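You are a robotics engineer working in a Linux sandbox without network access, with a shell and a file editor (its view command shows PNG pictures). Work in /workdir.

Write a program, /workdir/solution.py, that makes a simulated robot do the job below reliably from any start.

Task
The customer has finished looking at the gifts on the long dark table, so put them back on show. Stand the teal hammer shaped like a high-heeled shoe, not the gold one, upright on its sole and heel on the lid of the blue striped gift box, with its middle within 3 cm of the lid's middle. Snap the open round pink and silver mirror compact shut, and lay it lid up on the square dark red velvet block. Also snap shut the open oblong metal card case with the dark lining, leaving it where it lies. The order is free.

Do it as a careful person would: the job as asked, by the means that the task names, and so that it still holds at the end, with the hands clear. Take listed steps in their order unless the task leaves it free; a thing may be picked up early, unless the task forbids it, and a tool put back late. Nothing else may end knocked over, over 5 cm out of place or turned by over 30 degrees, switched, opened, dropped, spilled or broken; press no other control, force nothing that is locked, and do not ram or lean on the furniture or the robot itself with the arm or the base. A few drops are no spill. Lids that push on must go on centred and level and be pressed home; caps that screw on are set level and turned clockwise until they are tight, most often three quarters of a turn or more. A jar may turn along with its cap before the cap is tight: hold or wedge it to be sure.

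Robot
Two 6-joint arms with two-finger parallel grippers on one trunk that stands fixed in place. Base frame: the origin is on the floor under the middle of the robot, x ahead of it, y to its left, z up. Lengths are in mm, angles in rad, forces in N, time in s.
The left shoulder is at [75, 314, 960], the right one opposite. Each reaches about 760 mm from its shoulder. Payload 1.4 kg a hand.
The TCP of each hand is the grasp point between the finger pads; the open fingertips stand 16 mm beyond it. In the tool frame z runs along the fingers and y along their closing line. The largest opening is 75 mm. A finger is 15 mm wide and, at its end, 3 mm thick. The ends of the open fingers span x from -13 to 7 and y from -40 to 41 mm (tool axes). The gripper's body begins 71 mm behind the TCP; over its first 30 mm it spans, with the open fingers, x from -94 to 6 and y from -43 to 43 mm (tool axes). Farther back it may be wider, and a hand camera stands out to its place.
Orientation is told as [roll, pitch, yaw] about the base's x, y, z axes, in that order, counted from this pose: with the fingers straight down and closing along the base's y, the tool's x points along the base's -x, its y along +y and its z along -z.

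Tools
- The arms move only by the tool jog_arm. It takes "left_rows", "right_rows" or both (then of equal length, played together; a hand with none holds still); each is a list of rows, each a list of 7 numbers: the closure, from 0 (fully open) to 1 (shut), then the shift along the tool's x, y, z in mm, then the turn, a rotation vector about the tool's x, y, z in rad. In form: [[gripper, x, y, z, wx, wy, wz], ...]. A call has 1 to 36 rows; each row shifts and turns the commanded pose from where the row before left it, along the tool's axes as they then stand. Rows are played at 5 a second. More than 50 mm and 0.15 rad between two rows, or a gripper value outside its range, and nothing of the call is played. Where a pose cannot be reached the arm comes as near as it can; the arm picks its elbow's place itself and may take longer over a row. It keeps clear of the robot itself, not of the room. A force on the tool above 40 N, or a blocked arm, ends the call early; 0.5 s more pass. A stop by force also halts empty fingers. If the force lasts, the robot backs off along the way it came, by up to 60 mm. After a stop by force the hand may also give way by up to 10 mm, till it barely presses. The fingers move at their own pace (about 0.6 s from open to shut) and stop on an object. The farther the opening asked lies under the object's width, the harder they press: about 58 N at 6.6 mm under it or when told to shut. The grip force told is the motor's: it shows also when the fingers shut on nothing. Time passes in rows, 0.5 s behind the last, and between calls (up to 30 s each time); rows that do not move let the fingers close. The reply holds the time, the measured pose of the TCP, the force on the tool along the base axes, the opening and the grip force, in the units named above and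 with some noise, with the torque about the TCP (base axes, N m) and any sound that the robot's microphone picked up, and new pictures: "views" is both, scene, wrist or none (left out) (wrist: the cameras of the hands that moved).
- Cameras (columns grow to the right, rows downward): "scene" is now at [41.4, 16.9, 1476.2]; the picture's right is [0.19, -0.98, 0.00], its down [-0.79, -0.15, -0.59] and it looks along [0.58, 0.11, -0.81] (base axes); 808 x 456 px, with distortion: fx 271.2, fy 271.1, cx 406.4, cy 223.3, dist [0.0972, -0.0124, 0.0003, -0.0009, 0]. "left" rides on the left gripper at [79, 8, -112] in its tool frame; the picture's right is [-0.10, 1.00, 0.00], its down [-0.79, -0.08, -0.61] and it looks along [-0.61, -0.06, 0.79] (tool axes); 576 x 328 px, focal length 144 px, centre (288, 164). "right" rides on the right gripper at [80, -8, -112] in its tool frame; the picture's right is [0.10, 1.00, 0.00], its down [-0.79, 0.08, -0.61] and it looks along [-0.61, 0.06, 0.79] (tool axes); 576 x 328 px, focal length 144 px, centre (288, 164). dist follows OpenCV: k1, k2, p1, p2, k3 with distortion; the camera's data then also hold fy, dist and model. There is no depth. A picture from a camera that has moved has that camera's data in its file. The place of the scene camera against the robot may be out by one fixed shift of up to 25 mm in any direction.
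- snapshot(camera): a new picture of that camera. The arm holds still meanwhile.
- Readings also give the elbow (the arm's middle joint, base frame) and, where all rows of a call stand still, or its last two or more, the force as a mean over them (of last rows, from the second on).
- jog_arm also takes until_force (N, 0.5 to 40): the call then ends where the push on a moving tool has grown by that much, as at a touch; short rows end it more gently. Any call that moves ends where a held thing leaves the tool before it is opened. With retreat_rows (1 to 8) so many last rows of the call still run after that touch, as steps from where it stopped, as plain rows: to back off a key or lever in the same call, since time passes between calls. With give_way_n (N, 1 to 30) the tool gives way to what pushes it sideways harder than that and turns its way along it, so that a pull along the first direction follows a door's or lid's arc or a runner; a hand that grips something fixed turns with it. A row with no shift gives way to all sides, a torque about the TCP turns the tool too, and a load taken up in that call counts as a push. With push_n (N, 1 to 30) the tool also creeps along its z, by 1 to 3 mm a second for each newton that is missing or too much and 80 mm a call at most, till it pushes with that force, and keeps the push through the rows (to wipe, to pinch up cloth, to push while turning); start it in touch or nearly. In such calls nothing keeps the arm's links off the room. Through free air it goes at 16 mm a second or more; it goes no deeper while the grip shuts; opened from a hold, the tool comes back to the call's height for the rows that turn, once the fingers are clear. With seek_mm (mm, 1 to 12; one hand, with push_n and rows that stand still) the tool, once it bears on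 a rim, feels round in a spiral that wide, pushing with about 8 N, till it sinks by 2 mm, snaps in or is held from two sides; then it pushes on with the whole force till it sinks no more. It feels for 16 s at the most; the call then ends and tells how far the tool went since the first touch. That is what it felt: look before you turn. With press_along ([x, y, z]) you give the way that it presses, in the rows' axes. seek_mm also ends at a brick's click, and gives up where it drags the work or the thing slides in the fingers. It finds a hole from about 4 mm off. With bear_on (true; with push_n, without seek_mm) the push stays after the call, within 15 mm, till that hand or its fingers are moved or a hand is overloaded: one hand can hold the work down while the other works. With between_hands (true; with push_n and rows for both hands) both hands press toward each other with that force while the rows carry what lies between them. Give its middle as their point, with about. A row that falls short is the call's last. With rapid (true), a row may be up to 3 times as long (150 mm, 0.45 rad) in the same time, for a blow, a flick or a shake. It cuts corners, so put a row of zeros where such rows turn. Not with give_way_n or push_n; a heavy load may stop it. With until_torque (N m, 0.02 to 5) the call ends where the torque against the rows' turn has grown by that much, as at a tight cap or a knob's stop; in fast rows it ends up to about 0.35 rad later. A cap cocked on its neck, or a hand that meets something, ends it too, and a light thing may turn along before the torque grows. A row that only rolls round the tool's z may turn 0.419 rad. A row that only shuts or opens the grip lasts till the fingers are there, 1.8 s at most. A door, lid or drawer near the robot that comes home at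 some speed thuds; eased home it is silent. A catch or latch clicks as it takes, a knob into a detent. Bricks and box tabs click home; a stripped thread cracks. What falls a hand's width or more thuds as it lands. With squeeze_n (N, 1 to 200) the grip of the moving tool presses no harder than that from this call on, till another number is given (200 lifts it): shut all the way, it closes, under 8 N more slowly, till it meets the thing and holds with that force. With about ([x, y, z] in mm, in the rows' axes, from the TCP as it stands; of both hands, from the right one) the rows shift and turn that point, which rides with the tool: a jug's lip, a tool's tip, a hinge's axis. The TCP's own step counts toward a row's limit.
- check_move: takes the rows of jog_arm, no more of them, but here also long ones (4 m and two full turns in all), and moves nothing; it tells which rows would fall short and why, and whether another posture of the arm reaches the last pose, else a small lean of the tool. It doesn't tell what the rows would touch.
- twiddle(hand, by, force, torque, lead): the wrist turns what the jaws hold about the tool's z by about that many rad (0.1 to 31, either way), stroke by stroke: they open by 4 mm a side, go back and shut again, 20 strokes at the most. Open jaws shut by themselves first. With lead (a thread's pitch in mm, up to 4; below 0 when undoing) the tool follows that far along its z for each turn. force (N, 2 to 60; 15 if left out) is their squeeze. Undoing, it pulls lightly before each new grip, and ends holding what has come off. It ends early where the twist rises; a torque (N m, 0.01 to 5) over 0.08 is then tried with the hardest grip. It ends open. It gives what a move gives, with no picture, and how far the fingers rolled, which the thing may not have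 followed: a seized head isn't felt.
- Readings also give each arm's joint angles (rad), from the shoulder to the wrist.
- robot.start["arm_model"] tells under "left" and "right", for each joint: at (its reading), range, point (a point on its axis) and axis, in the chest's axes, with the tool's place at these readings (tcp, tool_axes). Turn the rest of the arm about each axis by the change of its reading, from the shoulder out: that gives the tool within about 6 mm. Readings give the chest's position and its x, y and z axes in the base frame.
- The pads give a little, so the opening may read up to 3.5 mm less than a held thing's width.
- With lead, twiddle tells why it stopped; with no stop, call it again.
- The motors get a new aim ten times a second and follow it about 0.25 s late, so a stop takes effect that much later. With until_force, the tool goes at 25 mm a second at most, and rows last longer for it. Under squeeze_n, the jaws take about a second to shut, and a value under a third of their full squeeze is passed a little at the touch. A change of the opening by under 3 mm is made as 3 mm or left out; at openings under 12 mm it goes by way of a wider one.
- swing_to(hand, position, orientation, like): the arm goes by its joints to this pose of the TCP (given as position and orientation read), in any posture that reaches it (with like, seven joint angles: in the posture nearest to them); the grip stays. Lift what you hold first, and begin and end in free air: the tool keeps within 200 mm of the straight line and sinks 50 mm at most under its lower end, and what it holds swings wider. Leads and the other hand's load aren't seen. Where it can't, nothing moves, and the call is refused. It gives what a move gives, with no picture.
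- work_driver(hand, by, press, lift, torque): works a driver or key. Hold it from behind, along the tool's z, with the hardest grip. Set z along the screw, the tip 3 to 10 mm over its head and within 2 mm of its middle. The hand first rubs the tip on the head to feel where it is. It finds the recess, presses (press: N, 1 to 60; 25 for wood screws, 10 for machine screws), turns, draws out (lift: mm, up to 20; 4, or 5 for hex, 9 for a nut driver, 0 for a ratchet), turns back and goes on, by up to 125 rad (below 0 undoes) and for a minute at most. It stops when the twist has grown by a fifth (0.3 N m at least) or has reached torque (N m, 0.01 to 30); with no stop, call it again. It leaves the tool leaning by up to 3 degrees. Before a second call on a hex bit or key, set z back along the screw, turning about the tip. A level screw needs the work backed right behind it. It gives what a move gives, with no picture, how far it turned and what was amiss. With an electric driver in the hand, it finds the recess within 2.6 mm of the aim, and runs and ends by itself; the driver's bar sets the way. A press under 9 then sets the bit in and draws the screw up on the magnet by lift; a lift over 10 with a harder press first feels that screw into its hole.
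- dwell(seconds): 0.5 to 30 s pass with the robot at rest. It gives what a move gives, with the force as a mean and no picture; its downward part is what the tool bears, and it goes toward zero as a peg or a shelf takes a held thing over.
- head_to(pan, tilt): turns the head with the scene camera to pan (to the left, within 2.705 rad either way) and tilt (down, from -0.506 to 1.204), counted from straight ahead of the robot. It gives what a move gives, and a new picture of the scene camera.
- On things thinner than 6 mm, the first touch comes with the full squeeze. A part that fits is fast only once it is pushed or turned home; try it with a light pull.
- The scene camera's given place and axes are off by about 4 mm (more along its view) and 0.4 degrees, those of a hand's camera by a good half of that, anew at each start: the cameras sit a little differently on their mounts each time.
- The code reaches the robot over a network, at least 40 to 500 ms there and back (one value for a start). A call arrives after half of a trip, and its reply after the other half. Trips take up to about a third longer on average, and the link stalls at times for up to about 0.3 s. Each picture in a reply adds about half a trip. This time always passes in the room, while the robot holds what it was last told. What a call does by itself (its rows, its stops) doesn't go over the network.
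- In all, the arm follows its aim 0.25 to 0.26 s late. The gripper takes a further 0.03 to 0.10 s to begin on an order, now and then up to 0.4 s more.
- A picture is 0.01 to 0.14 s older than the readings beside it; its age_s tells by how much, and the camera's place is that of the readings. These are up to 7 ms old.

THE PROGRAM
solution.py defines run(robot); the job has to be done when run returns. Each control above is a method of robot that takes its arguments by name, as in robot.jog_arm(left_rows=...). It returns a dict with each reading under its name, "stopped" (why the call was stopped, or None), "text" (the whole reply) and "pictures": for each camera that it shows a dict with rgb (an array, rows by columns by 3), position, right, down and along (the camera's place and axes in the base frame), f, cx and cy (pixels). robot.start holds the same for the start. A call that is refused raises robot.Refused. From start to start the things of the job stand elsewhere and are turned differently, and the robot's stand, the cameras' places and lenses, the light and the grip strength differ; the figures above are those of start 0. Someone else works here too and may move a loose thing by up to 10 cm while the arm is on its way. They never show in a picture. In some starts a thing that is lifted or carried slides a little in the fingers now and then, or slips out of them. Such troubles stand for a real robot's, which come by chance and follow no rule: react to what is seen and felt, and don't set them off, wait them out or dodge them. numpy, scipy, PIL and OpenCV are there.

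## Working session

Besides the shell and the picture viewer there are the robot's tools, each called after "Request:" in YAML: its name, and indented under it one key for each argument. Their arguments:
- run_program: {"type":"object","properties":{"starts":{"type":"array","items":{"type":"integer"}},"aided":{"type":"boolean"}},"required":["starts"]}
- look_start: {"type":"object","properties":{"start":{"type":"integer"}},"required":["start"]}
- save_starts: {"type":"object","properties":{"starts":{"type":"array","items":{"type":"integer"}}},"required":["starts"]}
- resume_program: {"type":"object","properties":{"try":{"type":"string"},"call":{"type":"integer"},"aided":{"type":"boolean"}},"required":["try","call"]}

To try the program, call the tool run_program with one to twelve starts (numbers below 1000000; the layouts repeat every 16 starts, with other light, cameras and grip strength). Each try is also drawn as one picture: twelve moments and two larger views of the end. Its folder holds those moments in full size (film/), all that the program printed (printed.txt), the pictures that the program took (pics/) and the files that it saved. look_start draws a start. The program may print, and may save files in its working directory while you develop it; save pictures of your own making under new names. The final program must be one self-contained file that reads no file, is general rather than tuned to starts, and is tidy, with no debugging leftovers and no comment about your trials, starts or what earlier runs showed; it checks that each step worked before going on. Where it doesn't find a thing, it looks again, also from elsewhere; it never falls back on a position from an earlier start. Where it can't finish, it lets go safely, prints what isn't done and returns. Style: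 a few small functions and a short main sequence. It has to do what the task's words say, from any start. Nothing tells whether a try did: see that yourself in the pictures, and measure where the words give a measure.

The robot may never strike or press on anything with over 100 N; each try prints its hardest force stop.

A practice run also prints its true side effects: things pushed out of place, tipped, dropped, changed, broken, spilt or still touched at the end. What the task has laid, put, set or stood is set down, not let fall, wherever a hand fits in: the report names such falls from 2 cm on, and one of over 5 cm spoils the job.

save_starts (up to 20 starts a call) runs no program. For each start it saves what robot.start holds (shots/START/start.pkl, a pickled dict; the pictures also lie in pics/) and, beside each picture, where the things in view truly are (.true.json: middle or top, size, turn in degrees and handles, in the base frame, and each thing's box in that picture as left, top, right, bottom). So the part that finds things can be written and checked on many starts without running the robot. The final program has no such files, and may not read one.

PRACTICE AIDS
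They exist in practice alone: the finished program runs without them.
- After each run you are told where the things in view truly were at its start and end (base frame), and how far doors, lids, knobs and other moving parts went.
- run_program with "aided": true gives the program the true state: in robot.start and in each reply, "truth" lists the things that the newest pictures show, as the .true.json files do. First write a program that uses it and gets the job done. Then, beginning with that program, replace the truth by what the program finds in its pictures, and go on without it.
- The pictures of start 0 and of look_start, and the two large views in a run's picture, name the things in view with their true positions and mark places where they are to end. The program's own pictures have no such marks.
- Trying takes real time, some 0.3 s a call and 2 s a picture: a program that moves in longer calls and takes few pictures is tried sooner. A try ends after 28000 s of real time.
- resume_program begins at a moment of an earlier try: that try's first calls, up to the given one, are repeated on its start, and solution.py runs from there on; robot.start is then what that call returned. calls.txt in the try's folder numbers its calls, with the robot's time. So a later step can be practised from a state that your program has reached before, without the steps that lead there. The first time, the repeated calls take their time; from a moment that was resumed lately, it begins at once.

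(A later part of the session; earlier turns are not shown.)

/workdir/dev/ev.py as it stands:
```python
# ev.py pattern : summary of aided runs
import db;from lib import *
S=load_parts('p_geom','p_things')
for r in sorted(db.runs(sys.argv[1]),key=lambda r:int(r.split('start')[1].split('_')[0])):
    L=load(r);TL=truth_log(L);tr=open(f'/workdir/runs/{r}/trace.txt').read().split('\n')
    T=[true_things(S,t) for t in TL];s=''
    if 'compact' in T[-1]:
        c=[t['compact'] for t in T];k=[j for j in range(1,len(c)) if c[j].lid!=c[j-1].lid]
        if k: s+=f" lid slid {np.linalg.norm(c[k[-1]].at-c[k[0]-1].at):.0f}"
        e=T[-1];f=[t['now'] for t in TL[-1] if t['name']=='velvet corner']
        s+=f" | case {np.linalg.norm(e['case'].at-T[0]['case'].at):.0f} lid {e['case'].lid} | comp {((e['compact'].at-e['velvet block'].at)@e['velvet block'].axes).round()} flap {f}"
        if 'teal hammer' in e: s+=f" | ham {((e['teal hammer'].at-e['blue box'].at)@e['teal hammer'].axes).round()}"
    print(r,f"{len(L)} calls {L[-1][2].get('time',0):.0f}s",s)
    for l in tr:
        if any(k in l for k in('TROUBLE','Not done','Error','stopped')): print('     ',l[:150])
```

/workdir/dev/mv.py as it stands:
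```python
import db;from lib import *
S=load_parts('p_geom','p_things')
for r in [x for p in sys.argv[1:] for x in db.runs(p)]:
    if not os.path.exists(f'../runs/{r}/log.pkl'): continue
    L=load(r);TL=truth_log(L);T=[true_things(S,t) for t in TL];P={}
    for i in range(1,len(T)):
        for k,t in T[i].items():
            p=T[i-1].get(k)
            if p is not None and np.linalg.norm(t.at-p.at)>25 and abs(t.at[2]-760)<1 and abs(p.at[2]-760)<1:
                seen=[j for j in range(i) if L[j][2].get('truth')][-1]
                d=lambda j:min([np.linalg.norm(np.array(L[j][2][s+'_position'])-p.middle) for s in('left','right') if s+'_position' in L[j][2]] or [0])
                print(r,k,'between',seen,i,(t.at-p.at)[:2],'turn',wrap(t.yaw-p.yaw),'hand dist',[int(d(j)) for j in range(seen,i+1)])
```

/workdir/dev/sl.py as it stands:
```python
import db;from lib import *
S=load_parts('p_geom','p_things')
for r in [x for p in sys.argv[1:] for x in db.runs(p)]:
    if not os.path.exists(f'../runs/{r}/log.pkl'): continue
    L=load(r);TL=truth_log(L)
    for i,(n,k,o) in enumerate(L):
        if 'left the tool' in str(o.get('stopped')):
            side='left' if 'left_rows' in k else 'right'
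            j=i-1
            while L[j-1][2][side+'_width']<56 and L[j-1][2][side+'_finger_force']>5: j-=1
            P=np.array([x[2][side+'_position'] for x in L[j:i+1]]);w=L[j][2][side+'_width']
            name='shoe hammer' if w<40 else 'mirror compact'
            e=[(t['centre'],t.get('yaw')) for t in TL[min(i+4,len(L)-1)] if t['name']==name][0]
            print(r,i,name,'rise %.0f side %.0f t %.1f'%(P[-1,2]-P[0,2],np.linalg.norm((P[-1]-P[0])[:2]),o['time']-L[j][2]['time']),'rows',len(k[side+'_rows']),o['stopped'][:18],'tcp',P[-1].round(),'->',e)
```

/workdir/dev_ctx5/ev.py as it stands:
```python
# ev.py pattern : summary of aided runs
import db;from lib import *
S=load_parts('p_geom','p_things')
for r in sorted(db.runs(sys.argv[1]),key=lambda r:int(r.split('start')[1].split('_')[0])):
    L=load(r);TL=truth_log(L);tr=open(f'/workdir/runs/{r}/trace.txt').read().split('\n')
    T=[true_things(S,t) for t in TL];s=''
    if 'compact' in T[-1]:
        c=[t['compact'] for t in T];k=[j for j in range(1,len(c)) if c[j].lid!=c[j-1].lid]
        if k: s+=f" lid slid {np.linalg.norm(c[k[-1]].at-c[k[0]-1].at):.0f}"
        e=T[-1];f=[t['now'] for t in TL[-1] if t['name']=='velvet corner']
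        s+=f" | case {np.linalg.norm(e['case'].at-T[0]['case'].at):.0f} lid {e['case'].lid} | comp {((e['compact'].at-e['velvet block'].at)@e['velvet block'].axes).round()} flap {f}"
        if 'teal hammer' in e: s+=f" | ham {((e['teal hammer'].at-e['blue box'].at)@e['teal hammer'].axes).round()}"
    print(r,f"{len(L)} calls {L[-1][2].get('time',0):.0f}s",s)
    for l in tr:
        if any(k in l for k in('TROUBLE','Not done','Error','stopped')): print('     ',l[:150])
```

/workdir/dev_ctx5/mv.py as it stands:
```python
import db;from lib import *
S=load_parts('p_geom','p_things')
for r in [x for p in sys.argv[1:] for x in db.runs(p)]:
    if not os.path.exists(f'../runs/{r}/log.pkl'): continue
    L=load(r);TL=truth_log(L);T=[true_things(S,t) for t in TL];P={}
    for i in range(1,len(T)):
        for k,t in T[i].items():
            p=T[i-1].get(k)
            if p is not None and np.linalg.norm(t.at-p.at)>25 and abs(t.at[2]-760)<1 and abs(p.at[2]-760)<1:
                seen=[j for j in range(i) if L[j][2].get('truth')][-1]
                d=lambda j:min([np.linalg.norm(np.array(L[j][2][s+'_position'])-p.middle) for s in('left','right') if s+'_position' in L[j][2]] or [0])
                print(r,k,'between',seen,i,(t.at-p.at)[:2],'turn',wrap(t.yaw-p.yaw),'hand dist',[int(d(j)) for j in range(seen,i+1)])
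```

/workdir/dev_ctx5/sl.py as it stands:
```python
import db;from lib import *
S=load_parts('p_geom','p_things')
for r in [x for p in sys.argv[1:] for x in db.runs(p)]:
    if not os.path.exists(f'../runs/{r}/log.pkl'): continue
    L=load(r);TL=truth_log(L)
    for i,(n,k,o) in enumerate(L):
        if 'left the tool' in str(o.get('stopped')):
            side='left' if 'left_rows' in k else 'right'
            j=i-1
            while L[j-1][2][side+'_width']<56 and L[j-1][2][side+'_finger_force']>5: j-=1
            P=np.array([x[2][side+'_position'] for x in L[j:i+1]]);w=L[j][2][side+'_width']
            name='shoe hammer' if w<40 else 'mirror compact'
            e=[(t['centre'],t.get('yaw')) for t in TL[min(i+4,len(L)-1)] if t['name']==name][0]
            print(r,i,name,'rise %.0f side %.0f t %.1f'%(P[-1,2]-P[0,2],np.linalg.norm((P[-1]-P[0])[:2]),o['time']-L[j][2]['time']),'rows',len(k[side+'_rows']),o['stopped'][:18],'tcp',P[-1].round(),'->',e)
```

```bash
cd /workdir/dev && python3 ev.py '017*' | cut -c1-150; python3 sl.py '017*'; python3 mv.py '017*'
```

```text
017_start34 164 calls 331s  lid slid 3 | case 0 lid 0 | comp [ -9. -11.  30.] flap [13.9] | ham [13.  5. 73.]
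017_start40 166 calls 382s  lid slid 2 | case 1 lid 0 | comp [-8. -2. 30.] flap [14.0] | ham [ 5.  2. 73.]
017_start47 170 calls 384s  lid slid 4 | case 0 lid 0 | comp [-3. -4. 30.] flap [14.0] | ham [11.  3. 73.]
017_start48 174 calls 371s  lid slid 7 | case 1 lid 0 | comp [-9. -6. 30.] flap [14.0] | ham [ 8.  2. 73.]
017_start49 173 calls 323s  lid slid 12 | case 0 lid 0 | comp [-3. -8. 30.] flap [14.0] | ham [12. -2. 73.]
017_start50 171 calls 320s  lid slid 3 | case 1 lid 0 | comp [-10. -12.  30.] flap [14.0] | ham [15.  3. 73.]
017_start52 173 calls 356s  lid slid 1 | case 1 lid 0 | comp [-8. -6. 30.] flap [13.9] | ham [ 5.  2. 73.]
017_start53 171 calls 319s  lid slid 12 | case 2 lid 0 | comp [-6. -3. 30.] flap [14.0] | ham [15.  2. 73.]
017_start54 179 calls 402s  lid slid 1 | case 1 lid 0 | comp [-5. -9. 30.] flap [13.9] | ham [ 8.  1. 73.]
017_start55 212 calls 437s  lid slid 10 | case 1 lid 0 | comp [-11.  -4.  30.] flap [14.0] | ham [11.  4. 73.]
      107   ! stopped in row 6 (right hand): the held thing left the tool; the commanded pose is now the measured one
      107 TROUBLE it slipped out of the fingers
017_start56 170 calls 363s  lid slid 0 | case 1 lid 0 | comp [-9. -1. 30.] flap [13.9] | ham [ 3.  1. 73.]
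017_start61 258 calls 502s  lid slid 2 | case 4 lid 0 | comp [-11. -10.  30.] flap [13.9] | ham [ 9.  4. 73.]
      47 TROUBLE the compact isn't where it was
      110   ! stopped in row 5 (right hand): the held thing left the tool; the commanded pose is now the measured one
      110 TROUBLE it slipped out of the fingers
      121 TROUBLE the compact isn't where it was
      150   ! stopped in row 8 (right hand): the held thing left the tool; the commanded pose is now the measured one
      150 TROUBLE it slipped out of the fingers
017_start55 107 mirror compact rise 39 side 66 t 4.7 rows 11 stopped in row 6 ( tcp [488.  16. 820.] -> ([458.0, 13.0, 763.0], -121.0)
017_start61 110 mirror compact rise 77 side 40 t 7.7 rows 5 stopped in row 5 ( tcp [579. -66. 852.] -> ([596.0, -72.0, 763.0], -78.0)
017_start61 150 mirror compact rise 43 side 88 t 5.4 rows 8 stopped in row 8 ( tcp [586. -45. 818.] -> ([583.0, -42.0, 763.0], -74.0)
017_start54 teal hammer between 35 36 [ 68. -13.] turn 2.0 hand dist [162, 404]
017_start61 compact between 118 119 [-92.  23.] turn 2.0 hand dist [135, 56]
```

```bash
cd /workdir/dev && cp p_*.py d_log.py /workdir/dev_ctx5/ && sed -n 1,135p p_task.py
```

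```text
# ---------------------------------------------------------------- keeping track

SOUGHT = {"box": "blue box", "white box": "white box", "other white box": "white box", "hammer": "teal hammer",
          "gold hammer": "gold hammer", "block": "velvet block", "case": "case", "compact": "compact"}
GOALS = {"hammer": "box", "compact": "block"}
HEIGHTS = {"box": BOX_HEIGHT, "block": BLOCK_HEIGHT}
LEAST_FIT, GOOD_FIT, SURE_FIT = 0.3, 0.42, 0.55


def apart(one, other):
    return np.linalg.norm((one.at - other.at)[:2])


def perch(name, things):
    """A list with the thing as it would stand in the middle of its goal, if that is known."""
    goal = things.get(GOALS.get(name))
    return [Thing(SOUGHT[name], goal.at + HEIGHTS[GOALS[name]] * UP)] if goal else []


def borne(name, thing, things):
    """Whether a thing is on the table or has its goal under it."""
    goal = things.get(GOALS.get(name))
    return not (thing.perched and goal and goal.distance(thing.at) > 8)


class Shop:
    """The robot and what it knows of the table."""

    def __init__(self, robot):
        self.robot = robot
        self.arms = [Arm(robot, side) for side in ("left", "right")]
        self.table, self.things = None, {}
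        self.pressed = dict.fromkeys(HINGES, 0.0)   # for each lid; at 1 it is taken as latched

    def others(self, *names):
        return [thing for name, thing in self.things.items() if name not in names]

    def arm_for(self, *names):
        """The arm that has least far to reach; the other one is parked."""
        if not set(names) <= set(self.things):
            self.survey(names)
        arm = min(self.arms, key=lambda a: max(np.linalg.norm(self.things[n].at - a.pivots[0]) for n in names))
        self.park(*(other for other in self.arms if other is not arm))
        return arm

    def park(self, *arms):
        for arm in arms:
            side = np.sign(arm.pivots[0, 1])
            position = np.array([150, 600 * side, 1020])
            if np.linalg.norm(arm.position - position) > 40:
                arm.travel(position, tool_axes(72 * side, 12), self.others())

    def scan(self, picture):
        """The things that a head picture shows.  Each hides its part of it from the next."""
        found, view = {}, View(picture, self.table)
        for name, kind in SOUGHT.items():
            lid = LID_OPEN if self.pressed.get(name, 1) < 1 else 0.0
            perched = [search(View(picture, self.table), spot, 50) for spot in perch(name, self.things | found)]
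            perched = [thing for thing in perched if borne(name, thing, self.things | found)]
            thing = fittest([search(view, Thing(kind, self.table.middle, lid=lid), (190, 850)), *perched])
            if thing.fit > LEAST_FIT:
                found[name] = thing
                view = view.without(thing.solids(), 1)
        return found

    def survey(self, names):
        """Look round with the head, the arms out of the way, till the named things are found."""
        self.park(*self.arms)
        for pan in (0.1, 0.55, -0.4):
            picture = self.robot.head_to(pan=pan, tilt=0.95)["pictures"]["scene"]
            self.table = self.table or Table(View(picture))
            self.things = self.scan(picture) | self.things
            if set(names) <= set(self.things):
                return
        raise Trouble("there is no sign of the " + " and the ".join(set(names) - set(self.things)))

    def look(self, arm, name):
        """A view from the hand, without the pale things that could be taken for the named one."""
        pale = [thing for thing in self.others(name) if KEY_COLOUR[thing.kind] in ("metal", "white")]
        return arm.look(self.table).without([solid for thing in pale for solid in thing.solids()])

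    def spot(self, arm, name):
        """Look for a thing from where the hand is, first where it was last and then round about."""
        view, guess = self.look(arm, name), self.things[name]
        swivel = 30 if name == "box" else 180

        def find(place, reach):
            lids = LID_ANGLES if name in HINGES and not place.perched else [0.0]
            thing = best(search(view, replace(place, lid=lid), reach, swivel) for lid in lids)
            return thing if borne(name, thing, self.things) else replace(thing, fit=0.0)
        found = find(guess, 30)
        if found.fit < (LEAST_FIT if guess.perched else SURE_FIT) or apart(found, guess) > 30:
            rivals = [found, find(replace(guess, at=np.r_[guess.at[:2], TABLE_TOP]), 130)]
            rivals += [find(spot, 70) for spot in perch(name, self.things) if apart(spot, guess) < 200]
            found = fittest(rivals)
        if found.fit > GOOD_FIT and found.shown > 0.55 and name != "compact":
            found = arm.gauge_height(view, found)
        found = refine_turn(view, found)
        if found.fit > LEAST_FIT:
            self.things[name] = replace(found, close=True)
            self.spot_neighbours(view.without(found.solids(), 1), name)
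        return found

    def spot_neighbours(self, view, name):
        """Place the things round one, its goal above all, by the same picture."""
        for other, thing in self.things.items():
            gap = apart(thing, self.things[name])
            if other != name and (gap < 60 if thing.close else gap < 200):
                better = refine(view, thing, 14 if thing.close else 30)
                if better.fit > GOOD_FIT and better.shown > 0.6:
                    self.things[other] = better

    def inspect(self, arm, name):
        """Look at a thing from above, and from other sides till it is plain to see."""
        for swing in np.roll((0, 0, -40, 40), arm.setbacks):
            guess = self.things[name]
            arm.travel(*choose(arm, look_options(arm, guess, swing), self.others())[0], self.others())
            found = self.spot(arm, name)
            least = LEAST_FIT if found.perched else GOOD_FIT
            if found.fit > least and found.shown > 0.7 and np.linalg.norm(found.at - guess.at) < 45:
                return self.things[name]
        del self.things[name]
        raise Trouble(f"the {name} can't be made out")

    def check(self, arm, name, least=LEAST_FIT):
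        """How far a thing stands, across the line of sight, from where it was last seen."""
        known = self.things[name]
        found = refine_across(self.look(arm, name), known)
        if found.fit < least or np.linalg.norm(found.at - known.at) > 18:
            raise Trouble(f"the {name} isn't where it was")
        return found.at - known.at
```

```bash
cd /workdir/dev && wc -l p_*.py && cat mk.sh && cat p_task.py
```

```text
  236 p_arm.py
   59 p_geom.py
  268 p_see.py
  393 p_task.py
  127 p_things.py
 1083 total
#!/bin/bash
cd /workdir/dev; cat "$@" > ../solution.py; python3 -m py_compile ../solution.py && wc -l ../solution.py


# ---------------------------------------------------------------- keeping track

SOUGHT = {"box": "blue box", "white box": "white box", "other white box": "white box", "hammer": "teal hammer",
          "gold hammer": "gold hammer", "block": "velvet block", "case": "case", "compact": "compact"}
GOALS = {"hammer": "box", "compact": "block"}
HEIGHTS = {"box": BOX_HEIGHT, "block": BLOCK_HEIGHT}
LEAST_FIT, GOOD_FIT, SURE_FIT = 0.3, 0.42, 0.55


def apart(one, other):
    return np.linalg.norm((one.at - other.at)[:2])


def perch(name, things):
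    """A list with the thing as it would stand in the middle of its goal, if that is known."""
    goal = things.get(GOALS.get(name))
    return [Thing(SOUGHT[name], goal.at + HEIGHTS[GOALS[name]] * UP)] if goal else []


def borne(name, thing, things):
    """Whether a thing is on the table or has its goal under it."""
    goal = things.get(GOALS.get(name))
    return not (thing.perched and goal and goal.distance(thing.at) > 8)


class Shop:
    """The robot and what it knows of the table."""

    def __init__(self, robot):
        self.robot = robot
        self.arms = [Arm(robot, side) for side in ("left", "right")]
        self.table, self.things = None, {}
        self.pressed = dict.fromkeys(HINGES, 0.0)   # for each lid; at 1 it is taken as latched

    def others(self, *names):
        return [thing for name, thing in self.things.items() if name not in names]

    def arm_for(self, *names):
        """The arm that has least far to reach; the other one is parked."""
        if not set(names) <= set(self.things):
            self.survey(names)
        arm = min(self.arms, key=lambda a: max(np.linalg.norm(self.things[n].at - a.pivots[0]) for n in names))
        self.park(*(other for other in self.arms if other is not arm))
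        return arm

    def park(self, *arms):
        for arm in arms:
            side = np.sign(arm.pivots[0, 1])
            position = np.array([150, 600 * side, 1020])
            if np.linalg.norm(arm.position - position) > 40:
                arm.travel(position, tool_axes(72 * side, 12), self.others())

    def scan(self, picture):
        """The things that a head picture shows.  Each hides its part of it from the next."""
        found, view = {}, View(picture, self.table)
        for name, kind in SOUGHT.items():
            lid = LID_OPEN if self.pressed.get(name, 1) < 1 else 0.0
            perched = [search(View(picture, self.table), spot, 50) for spot in perch(name, self.things | found)]
            perched = [thing for thing in perched if borne(name, thing, self.things | found)]
            thing = fittest([search(view, Thing(kind, self.table.middle, lid=lid), (190, 850)), *perched])
            if thing.fit > LEAST_FIT:
                found[name] = thing
                view = view.without(thing.solids(), 1)
        return found

    def survey(self, names):
        """Look round with the head, the arms out of the way, till the named things are found."""
        self.park(*self.arms)
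        for pan in (0.1, 0.55, -0.4):
            picture = self.robot.head_to(pan=pan, tilt=0.95)["pictures"]["scene"]
            self.table = self.table or Table(View(picture))
            self.things = self.scan(picture) | self.things
            if set(names) <= set(self.things):
                return
        raise Trouble("there is no sign of the " + " and the ".join(set(names) - set(self.things)))

    def look(self, arm, name):
        """A view from the hand, without the pale things that could be taken for the named one."""
        pale = [thing for thing in self.others(name) if KEY_COLOUR[thing.kind] in ("metal", "white")]
        return arm.look(self.table).without([solid for thing in pale for solid in thing.solids()])

    def spot(self, arm, name):
        """Look for a thing from where the hand is, first where it was last and then round about."""
        view, guess = self.look(arm, name), self.things[name]
        swivel = 30 if name == "box" else 180

        def find(place, reach):
            lids = LID_ANGLES if name in HINGES and not place.perched else [0.0]
            thing = best(search(view, replace(place, lid=lid), reach, swivel) for lid in lids)
            return thing if borne(name, thing, self.things) else replace(thing, fit=0.0)
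        found = find(guess, 30)
        if found.fit < (LEAST_FIT if guess.perched else SURE_FIT) or apart(found, guess) > 30:
            rivals = [found, find(replace(guess, at=np.r_[guess.at[:2], TABLE_TOP]), 130)]
            rivals += [find(spot, 70) for spot in perch(name, self.things) if apart(spot, guess) < 200]
            found = fittest(rivals)
        if found.fit > GOOD_FIT and found.shown > 0.55 and name != "compact":
            found = arm.gauge_height(view, found)
        found = refine_turn(view, found)
        if found.fit > LEAST_FIT:
            self.things[name] = replace(found, close=True)
            self.spot_neighbours(view.without(found.solids(), 1), name)
        return found

    def spot_neighbours(self, view, name):
        """Place the things round one, its goal above all, by the same picture."""
        for other, thing in self.things.items():
            gap = apart(thing, self.things[name])
            if other != name and (gap < 60 if thing.close else gap < 200):
                better = refine(view, thing, 14 if thing.close else 30)
                if better.fit > GOOD_FIT and better.shown > 0.6:
                    self.things[other] = better

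    def inspect(self, arm, name):
        """Look at a thing from above, and from other sides till it is plain to see."""
        for swing in np.roll((0, 0, -40, 40), arm.setbacks):
            guess = self.things[name]
            arm.travel(*choose(arm, look_options(arm, guess, swing), self.others())[0], self.others())
            found = self.spot(arm, name)
            least = LEAST_FIT if found.perched else GOOD_FIT
            if found.fit > least and found.shown > 0.7 and np.linalg.norm(found.at - guess.at) < 45:
                return self.things[name]
        del self.things[name]
        raise Trouble(f"the {name} can't be made out")

    def check(self, arm, name, least=LEAST_FIT):
        """How far a thing stands, across the line of sight, from where it was last seen."""
        known = self.things[name]
        found = refine_across(self.look(arm, name), known)
        if found.fit < least or np.linalg.norm(found.at - known.at) > 18:
            raise Trouble(f"the {name} isn't where it was")
        return found.at - known.at


# ---------------------------------------------------------------- planning
# An option is (cost, poses): one way of doing a step, and how little it is liked.

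def choose(arm, options, things, opening=FULL_OPENING, room=25):
    """The poses of the option that is best reached and keeps best clear of the things.

    After repeated setbacks, options that are nearly as good get their turn.
    """
    costs, plans = zip(*options)
    positions, axes = (np.array([pose[i] for poses in plans for pose in poses]) for i in (0, 1))
    costs = costs + arm.strain(positions, axes).reshape(len(plans), -1).max(1)
    costs += 8 * max(0, arm.setbacks - 1) * np.random.default_rng(arm.setbacks).random(len(plans))
    cheap = np.argsort(costs)[:60]
    index = np.arange(len(positions)).reshape(len(plans), -1)[cheap].ravel()
    gaps = arm.clearance(positions[index], axes[index], things, opening).reshape(len(cheap), -1).min(1)
    costs = costs[cheap] + 120 * ramp(gaps, room, 0) ** 2
    if not np.isfinite(costs.min()):
        raise Trouble("it is out of reach")
    return plans[cheap[costs.argmin()]]


def look_options(arm, thing, swing):
    tall = thing.bounds()[1][2]
    for aside, tilt, ahead, higher in product((-30, -15, 0, 15, 30), range(0, 50, 10), (10, 21), (0, 40, 80)):
        heading = arm.bearing(thing.at) + swing + aside
        axes = tool_axes(heading, tilt)
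        sight = about_z(heading) @ [np.tan(np.radians(tilt + ahead)), 0, -1]
        camera = thing.middle - sight * (max(tall + 50, 115) + higher - tall / 2 + (axes @ CAMERA)[2])
        yield 0.2 * abs(aside) + 0.6 * tilt + 0.1 * (21 - ahead) + 0.12 * higher, [(camera - axes @ CAMERA, axes)]


def behind_lid(thing, angle, gap):
    """A point that is gap behind the lid when it is open by angle.

    As the lid falls the point runs toward the hinge, so that a finger that follows it
    rubs downward and keeps the light thing from sliding away.
    """
    radius = -2 * HINGES[thing.kind][0] * (0.56 + 0.32 * (angle / LID_OPEN) ** 1.5)
    return thing.place(turn([0, -np.radians(angle), 0]) @ [radius, 0, LID_THICKNESS + gap] + HINGES[thing.kind])


def shutting_options(arm, thing):
    start = behind_lid(thing, LID_OPEN, 20)
    for aside, tilt in product(range(-75, 76, 15), range(0, 50, 8)):
        axes = tool_axes(arm.bearing(thing.at) + aside, tilt)
        tips = [start + 45 * UP, start, behind_lid(thing, 0, 0)]
        yield 0.1 * abs(aside) + 0.5 * tilt, [(tip - axes @ [-2, 0, FINGERTIP], axes) for tip in tips]


def carrying(grasp, down):
    return [raised(grasp, 50), grasp, raised(down, 42), down]


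def inward_options(table, thing, lifted):
    """Low ways that take a load clear of its neighbours and of the table's edges before it is raised."""
    for shift in block(range(-120, 121, 20), range(-120, 121, 20), [0]):
        yield (0.1 * np.linalg.norm(shift) + 0.6 * max(0, 150 - table.inside(thing.at + shift)),
               [(lifted[0] + share * shift, lifted[1]) for share in (0.4, 0.7, 1)])


def compact_options(arm, compact, velvet):
    """Take the shut compact by its rim, clear of hinge and catch, and lay it clear of the loose corner."""
    def poses(at, heading, tilt):
        axes = tool_axes(heading, tilt)
        position = at - axes @ [-2.5, 0, 8]
        position[2] = at[2] - (axes @ [1, 0, FINGERTIP])[2]
        return position, axes

    def closes_along(heading, yaw):
        return ramp(abs(np.sin(np.radians(heading - yaw))), 0.8, 1)
    goal = velvet.place(np.array([-6, -6, BLOCK_HEIGHT]))
    for aside, goal_aside, tilt in product(range(-75, 76, 15), range(-30, 31, 15), range(0, 46, 5)):
        heading, goal_heading = arm.bearing(compact.at) + aside, arm.bearing(goal) + goal_aside
        yield (0.1 * abs(aside) + 0.1 * abs(goal_aside) + 0.4 * tilt + 20 * closes_along(heading, compact.yaw)
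               + 16 * closes_along(goal_heading, velvet.yaw + 45),
               carrying(poses(compact.at, heading, tilt), poses(goal, goal_heading, tilt)))


def hammer_options(hammer, box):
    """Take the hammer by its waist and stand it so that heel and sole are well on the lid."""
    def poses(shoe, grasp):
        return shoe.place(WAIST), shoe.axes @ grasp
    for side, tilt, across in product((0, 180), range(0, 66, 6), range(0, 360, 5)):
        placed = replace(hammer, yaw=box.yaw + across)
        placed.at = box.at + placed.axes @ [4, 0, BOX_HEIGHT]
        margin = (box.bounds()[1] - abs((placed.place(FEET) - box.at) @ box.axes))[:, :2].min()
        if margin > 8 and (side == 0 or tilt < 20):
            grasp = tool_axes(side, tilt)
            yield (0.5 * abs(tilt - 36) + 0.1 * max(0, 26 - margin) ** 2,
                   carrying(poses(hammer, grasp), poses(placed, grasp)))


# ---------------------------------------------------------------- the steps
# A step first looks whether its work is done.  If not, it has one go at it.

OPENINGS = {"compact": 72, "hammer": 58}                # to go round a thing
WIDTHS = {"compact": (49, 61), "hammer": (20, 34)}      # what a sound grip reads


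def shut(shop, name):
    """Fold a lid down with a fingertip and press it till its catch clicks."""
    arm = shop.arm_for(name)
    thing = shop.inspect(arm, name)
    if thing.lid > 0:
        shop.pressed[name] = 0
    elif shop.pressed[name] >= 1:
        return True
    above, behind, on_top = choose(arm, shutting_options(arm, thing), shop.others(name), opening=0)
    arm.travel(*above, shop.others())
    shop.check(arm, name)
    arm.grip(0)
    arm.move(*behind)
    shop.check(arm, name, least=-0.1)   # the fingers may hide it by now
    arm.heard = ""
    for angle in np.arange(LID_OPEN, 10, -14):
        arm.glide(behind[0] + behind_lid(thing, angle, 3) - behind_lid(thing, LID_OPEN, 20), behind[1], 10, 0.9)
    touched = arm.touch_down(*on_top, beyond=14)
    if "click" not in arm.heard:
        if thing.lid == 0 and touched is not None:
            shop.pressed[name] += 0.5   # a lid that stays down when pressed twice has latched unheard
        raise Trouble("the catch doesn't click")
    shop.pressed[name], shop.things[name] = 1, replace(thing, lid=0.0)
    arm.withdraw()
    return False


def pick_up(shop, arm, name, above, grasp):
    """Come down on a thing, watching that it stays where it is, and lift it."""
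    arm.grip(OPENINGS[name])
    arm.travel(*above, shop.others())
    shift = shop.check(arm, name)
    arm.move(*raised((grasp[0] + shift, grasp[1]), 22), within=4)
    shift = shop.check(arm, name)
    if name == "compact":
        arm.touch_down(grasp[0] + shift, grasp[1], beyond=10)
        arm.move(arm.position + 2 * UP, grasp[1])
    else:
        arm.move(grasp[0] + shift, grasp[1])
        shift = shop.check(arm, name)
        arm.move(grasp[0] + shift, grasp[1])
    arm.rise += grasp[0][2] - arm.position[2]
    arm.grip(0)
    if not WIDTHS[name][0] < arm.read("width") < WIDTHS[name][1]:
        arm.grip(OPENINGS[name])
        raise Trouble(f"the {name} can't be gripped")
    thing = shop.things.pop(name)
    arm.load = [(thing.place(points) - grasp[0]) @ grasp[1] for _, points in thing.parts()]
    return thing


def set_down(shop, arm, goal, over, down):
    """Bring the load over its goal, wherever that is by now, and lower it till it is borne."""
    def follow(pose):
        spin = about_z((found.yaw - planned.yaw + 45) % 90 - 45)
        return found.at + spin @ (pose[0] - planned.at), spin @ pose[1]
    planned = found = shop.things[goal]
    for _ in range(3):
        arm.travel(*follow(over), shop.others())
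        known, found = found, shop.spot(arm, goal)
        if apart(found, known) < 22 and found.fit > LEAST_FIT:
            if arm.touch_down(*follow(down), beyond=16) is None:
                break
            return
        if found.fit < GOOD_FIT:
            break
    del shop.things[goal]
    raise Trouble(f"the {goal} isn't where it was")


def put_back(shop, arm, position, axes):
    """Lower the load where it was taken or, failing that, where it is."""
    try:
        arm.travel(position + max(50, arm.position[2] - position[2] + 20) * UP, axes, shop.others())
    except Trouble:
        position, axes = arm.position, arm.axes
    if arm.load:
        arm.touch_down(position, axes, beyond=250)


def carry(shop, arm, name, above, grasp, over, down):
    """Move a thing onto its goal.  If that fails while it is still held, put it back."""
    thing, spot, start = pick_up(shop, arm, name, above, grasp), perch(name, shop.things)[0], arm.position
    try:
        lifted = start + 22 * UP, grasp[1]
        arm.move(*lifted, within=6)
        if not thing.perched:
            way = choose(arm, inward_options(shop.table, thing, lifted), shop.others(), arm.read("width"), room=55)
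            arm.move(*way[-1], within=6)
        set_down(shop, arm, GOALS[name], over, down)
    except (Trouble, shop.robot.Refused):
        if arm.load:
            put_back(shop, arm, start, grasp[1])
        raise
    finally:
        spin = np.degrees(rotvec_of(arm.axes @ grasp[1].T)[2])
        thing = replace(thing, at=arm.position + about_z(spin) @ (thing.at - grasp[0]), yaw=thing.yaw + spin)
        spot = (perch(name, shop.things) + [spot])[0]
        thing.at[2] = spot.at[2] if apart(thing, spot) < 50 else TABLE_TOP
        shop.things[name] = thing
        arm.let_go()


def lay_compact(shop, name):
    arm = shop.arm_for(name, "block")
    if not shop.things["block"].close:
        shop.inspect(arm, "block")
    compact, velvet = shop.inspect(arm, name), shop.things["block"]
    if compact.lid > 0:
        shut(shop, name)
    elif compact.perched and apart(compact, velvet) < 24:
        return True
    else:
        carry(shop, arm, name, *choose(arm, compact_options(arm, compact, velvet), shop.others(name, "block")))
    return False


def stand_hammer(shop, name):
    arm = shop.arm_for(name, "box")
    if not shop.things["box"].close:
        shop.inspect(arm, "box")
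    hammer, box = shop.inspect(arm, name), shop.things["box"]
    if hammer.perched and apart(hammer, box) < 22:
        return True
    carry(shop, arm, name, *choose(arm, hammer_options(hammer, box), shop.others(name), OPENINGS[name]))
    return False


def persist(shop, step, name):
    """Repeat a step till it is seen to be done; gives the reason if it never is."""
    reason = "it doesn't come right"
    for arm in shop.arms:
        arm.setbacks = 0
    for _ in range(10):
        try:
            if step(shop, name):
                return None
        except (Trouble, shop.robot.Refused) as trouble:
            reason = str(trouble)
            for arm in shop.arms:
                arm.setbacks += 1
                if arm.position[2] < TABLE_TOP + 150:
                    arm.withdraw()
    return reason


JOBS = [(shut, "case", "shutting the card case"), (shut, "compact", "shutting the compact"),
        (lay_compact, "compact", "laying the compact on the velvet block"),
        (stand_hammer, "hammer", "standing the hammer on the gift box")]


def run(robot):
    shop = Shop(robot)
    for step, name, job in JOBS:
        reason = persist(shop, step, name)
        if reason:
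            print(f"Not done: {job}: {reason}.")
    with suppress(Trouble, robot.Refused):
        shop.park(*shop.arms)
```

```bash
cd /workdir/dev && cat p_geom.py p_things.py
```

```text
"""Put the gifts back on show: shut the card case and the compact, stand the teal
shoe hammer on the blue gift box and lay the compact on the velvet block.

Things are found by matching small solid models against colour maps, first in the head
camera and then from close by in a hand camera.  Lengths are in mm, angles in degrees
unless they are called rad.
"""
from contextlib import suppress
from copy import copy
from dataclasses import dataclass, replace
from itertools import product

import cv2
import numpy as np
from scipy.spatial.transform import Rotation

UP = np.array([0.0, 0.0, 1.0])
FINGERS_DOWN = np.diag([-1.0, 1.0, -1.0])
TABLE_TOP = 760.0       # the table's height; each arm refines it by touch
WORK_DISTANCE = 570.0   # this far ahead of the robot there is table
HALO = 7.0              # width of the band round a model that must not look like it
FINGERTIP = 16.0        # how far the fingertips stand beyond the TCP
FULL_OPENING = 75.0


# ---------------------------------------------------------------- geometry

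def turn(rotvec):
    return Rotation.from_rotvec(rotvec).as_matrix()


def rotvec_of(matrix):
    return Rotation.from_matrix(matrix).as_rotvec()


def about_z(angle):
    return turn(np.radians(angle) * UP)


def unit(v):
    return v / np.linalg.norm(v, axis=-1, keepdims=True)


def tool_axes(heading, tilt):
    """Fingers leaning by tilt from straight down toward heading, and closing level."""
    return about_z(heading) @ turn([0, -np.radians(tilt), 0]) @ FINGERS_DOWN


def block(xs, ys, zs):
    return np.array(list(product(xs, ys, zs)), float)


def disc(x, radius, *heights):
    a = np.linspace(0, 2 * np.pi, 24, endpoint=False)
    return np.vstack([np.c_[x + radius * np.cos(a), radius * np.sin(a), np.full(24, z)] for z in heights])


def ramp(value, zero, one):
    return np.clip((value - zero) / (one - zero), 0, 1)


# ---------------------------------------------------------------- the things
# A model is a list of convex parts, (colour, corner points).  Its origin is the middle of
# its footprint; x runs from heel to toe, or from the hinge to the catch.

SOLE = [(-83, 77, 6), (-74, 75, 14), (-62, 71, 15), (-50, 66, 14), (-34, 56, 12), (-20, 42, 13),
        (-5, 27, 15), (10, 15, 18), (25, 7, 23)]                                              # x, top, half width
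TOE = [(14, 10, 32, 20), (30, 1, 30, 23), (50, 0, 25, 21), (70, 1, 19, 14), (84, 6, 14, 3)]   # x, low, high, half width
HEEL = [(0, 10), (2, 11.5), (15, 9.5), (23, 7), (65, 15)]                                     # z, radius
WAIST = np.array([-46.0, 0, 54])                        # where the hammer is held
FEET = np.array([[-67.0, 0, 0], [45, 0, 0]])            # where it stands
HINGES = {"compact": np.array([-27.0, 0, 7]), "case": np.array([-34.0, 0, 10])}
LID_OPEN = 100.0
LID_THICKNESS = 6.0
BOX_HEIGHT = 73.0
BLOCK_HEIGHT = 30.0


def shoe_parts(colour, insole):
    def strips(sections, low, high, share=1.0):
        cuts = [block([x], [-w * share, w * share], [z + low, z + high]) for x, z, w in sections]
        return [np.vstack(pair) for pair in zip(cuts, cuts[1:])]
    toe = [np.vstack([block([x], [-w, w], [low, (low + high) / 2]), block([x], [-w / 2, w / 2], [high])])
           for x, low, high, w in TOE]
    heel = [disc(-67, radius, z) for z, radius in HEEL]
    return ([(insole, strip) for strip in strips(SOLE, -2.5, 0)]
            + [("dark", strip) for strip in strips(SOLE, -8, -2.5)]
            + [("other", strip) for strip in strips(SOLE[1:4], 0, 0.5, 0.5)]
            + [(colour, np.vstack(pair)) for pair in zip(toe, toe[1:])] + [("mirror", disc(22, 17, 35))]
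            + [("black", np.vstack(heel[:3])), ("mirror", np.vstack(heel[2:4])), (colour, np.vstack(heel[3:]))])


def lid_parts(kind, angle, parts):
    swing = turn([0, -np.radians(angle), 0])
    return [(colour, points @ swing.T + HINGES[kind]) for colour, points in parts]


def compact_parts(angle):
    lid = [("mirror", disc(27, 27, 0, 5)), ("bright" if angle < 60 else "mirror", disc(27, 25.5, 5, 7)),
           ("metal", block([54, 59], [-6, 6], [-1, 3]))] + [("rose", disc(27, 9, 7.5))] * (angle < LID_OPEN)
    base = [("other", disc(0, 27, 0, 5)), ("metal" if angle else "other", disc(0, 27, 6))]
    return base + lid_parts("compact", angle, lid)


def case_parts(angle):
    lid = [("other", block([0, 65], [-47, 47], [0, 3])), ("bright", block([0, 65], [-47, 47], [3, 6])),
           ("metal", block([65, 68], [-47, 47], [0, 6]))]
    return ([("metal", block([-34, 34], [-47, 47], [0, 10])), ("lining", block([-30, 30], [-43, 43], [9, 10]))]
            + lid_parts("case", angle, lid))


def box_parts(colour, half_length, height):
    return [(colour, block([4 - half_length, half_length - 4], [-55, 55], [0, height - 20])),
            (colour, block([-half_length, half_length], [-59, 59], [height - 20, height]))]


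def gift_box_parts():
    return box_parts("blue", 84, BOX_HEIGHT) + [("ribbon", block([26, 39], [-59, 59], [BOX_HEIGHT])),
                                                ("label", block([-46, -17], [-36, -22], [BOX_HEIGHT]))]


def velvet_parts():
    """The velvet has come up at the corner toward +x and +y, and its tack with it."""
    flap = np.array([[0, 46, 31], [46, 0, 31], [46, 46, 39.0]])
    tacks = [disc(0, 4.2, 32) + corner for corner in block([-36.5, 36.5], [-36.5, 36.5], [0])[:3]]
    return ([("dark", block([-50, 50], [-50, 50], [0, 29])), ("velvet", block([-46, 46], [-46, 46], [BLOCK_HEIGHT])),
             ("velvet", flap)] + [("tack", tack) for tack in tacks + [disc(0, 5.7, 38) + [35, 35, 0]]])


MODELS = {
    "teal hammer": lambda _: shoe_parts("teal", "white"),
    "gold hammer": lambda _: shoe_parts("gold", "other"),
    "blue box": lambda _: gift_box_parts(),
    "white box": lambda _: box_parts("white", 79, 65),
    "velvet block": lambda _: velvet_parts(),
    "compact": compact_parts,
    "case": case_parts,
}
KEY_COLOUR = {"teal hammer": "teal", "gold hammer": "gold", "blue box": "blue", "white box": "white",
              "velvet block": "velvet", "compact": "metal", "case": "metal"}
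LID_ANGLES = (0.0, 35.0, 55.0, 72.0, 86.0, LID_OPEN)
SYMMETRY = {"white box": 180, "velvet block": 90}
LIKE_TURNS = {"velvet block": 90, "compact": 15}


@dataclass
class Thing:
    kind: str
    at: np.ndarray
    yaw: float = 0.0
    lid: float = 0.0
    score: float = 0.0    # how much of the picture it explained
    fit: float = 0.0      # how well the picture bore the model out, 1 at best
    shown: float = 0.0    # the share of it that was in sight
    close: bool = False   # whether it has been looked at from close by

    @property
    def axes(self):
        return about_z(self.yaw)

    @property
    def middle(self):
        return self.at + UP * self.bounds()[1] / 2

    @property
    def perched(self):
        return self.at[2] > TABLE_TOP

    def place(self, points):
        return points @ self.axes.T + self.at

    def parts(self):
        return MODELS[self.kind](self.lid)

    def solids(self):
        return [self.place(points) for _, points in self.parts()]

    def bounds(self):
        points = np.vstack([points for _, points in self.parts()])
        return points.min(0), points.max(0)

    def distance(self, points):
        """Distance of the points from the boxes round the parts."""
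        local = (points - self.at) @ self.axes
        return np.min([np.linalg.norm(local - np.clip(local, p.min(0), p.max(0)), axis=-1)
                       for _, p in self.parts()], 0)
```

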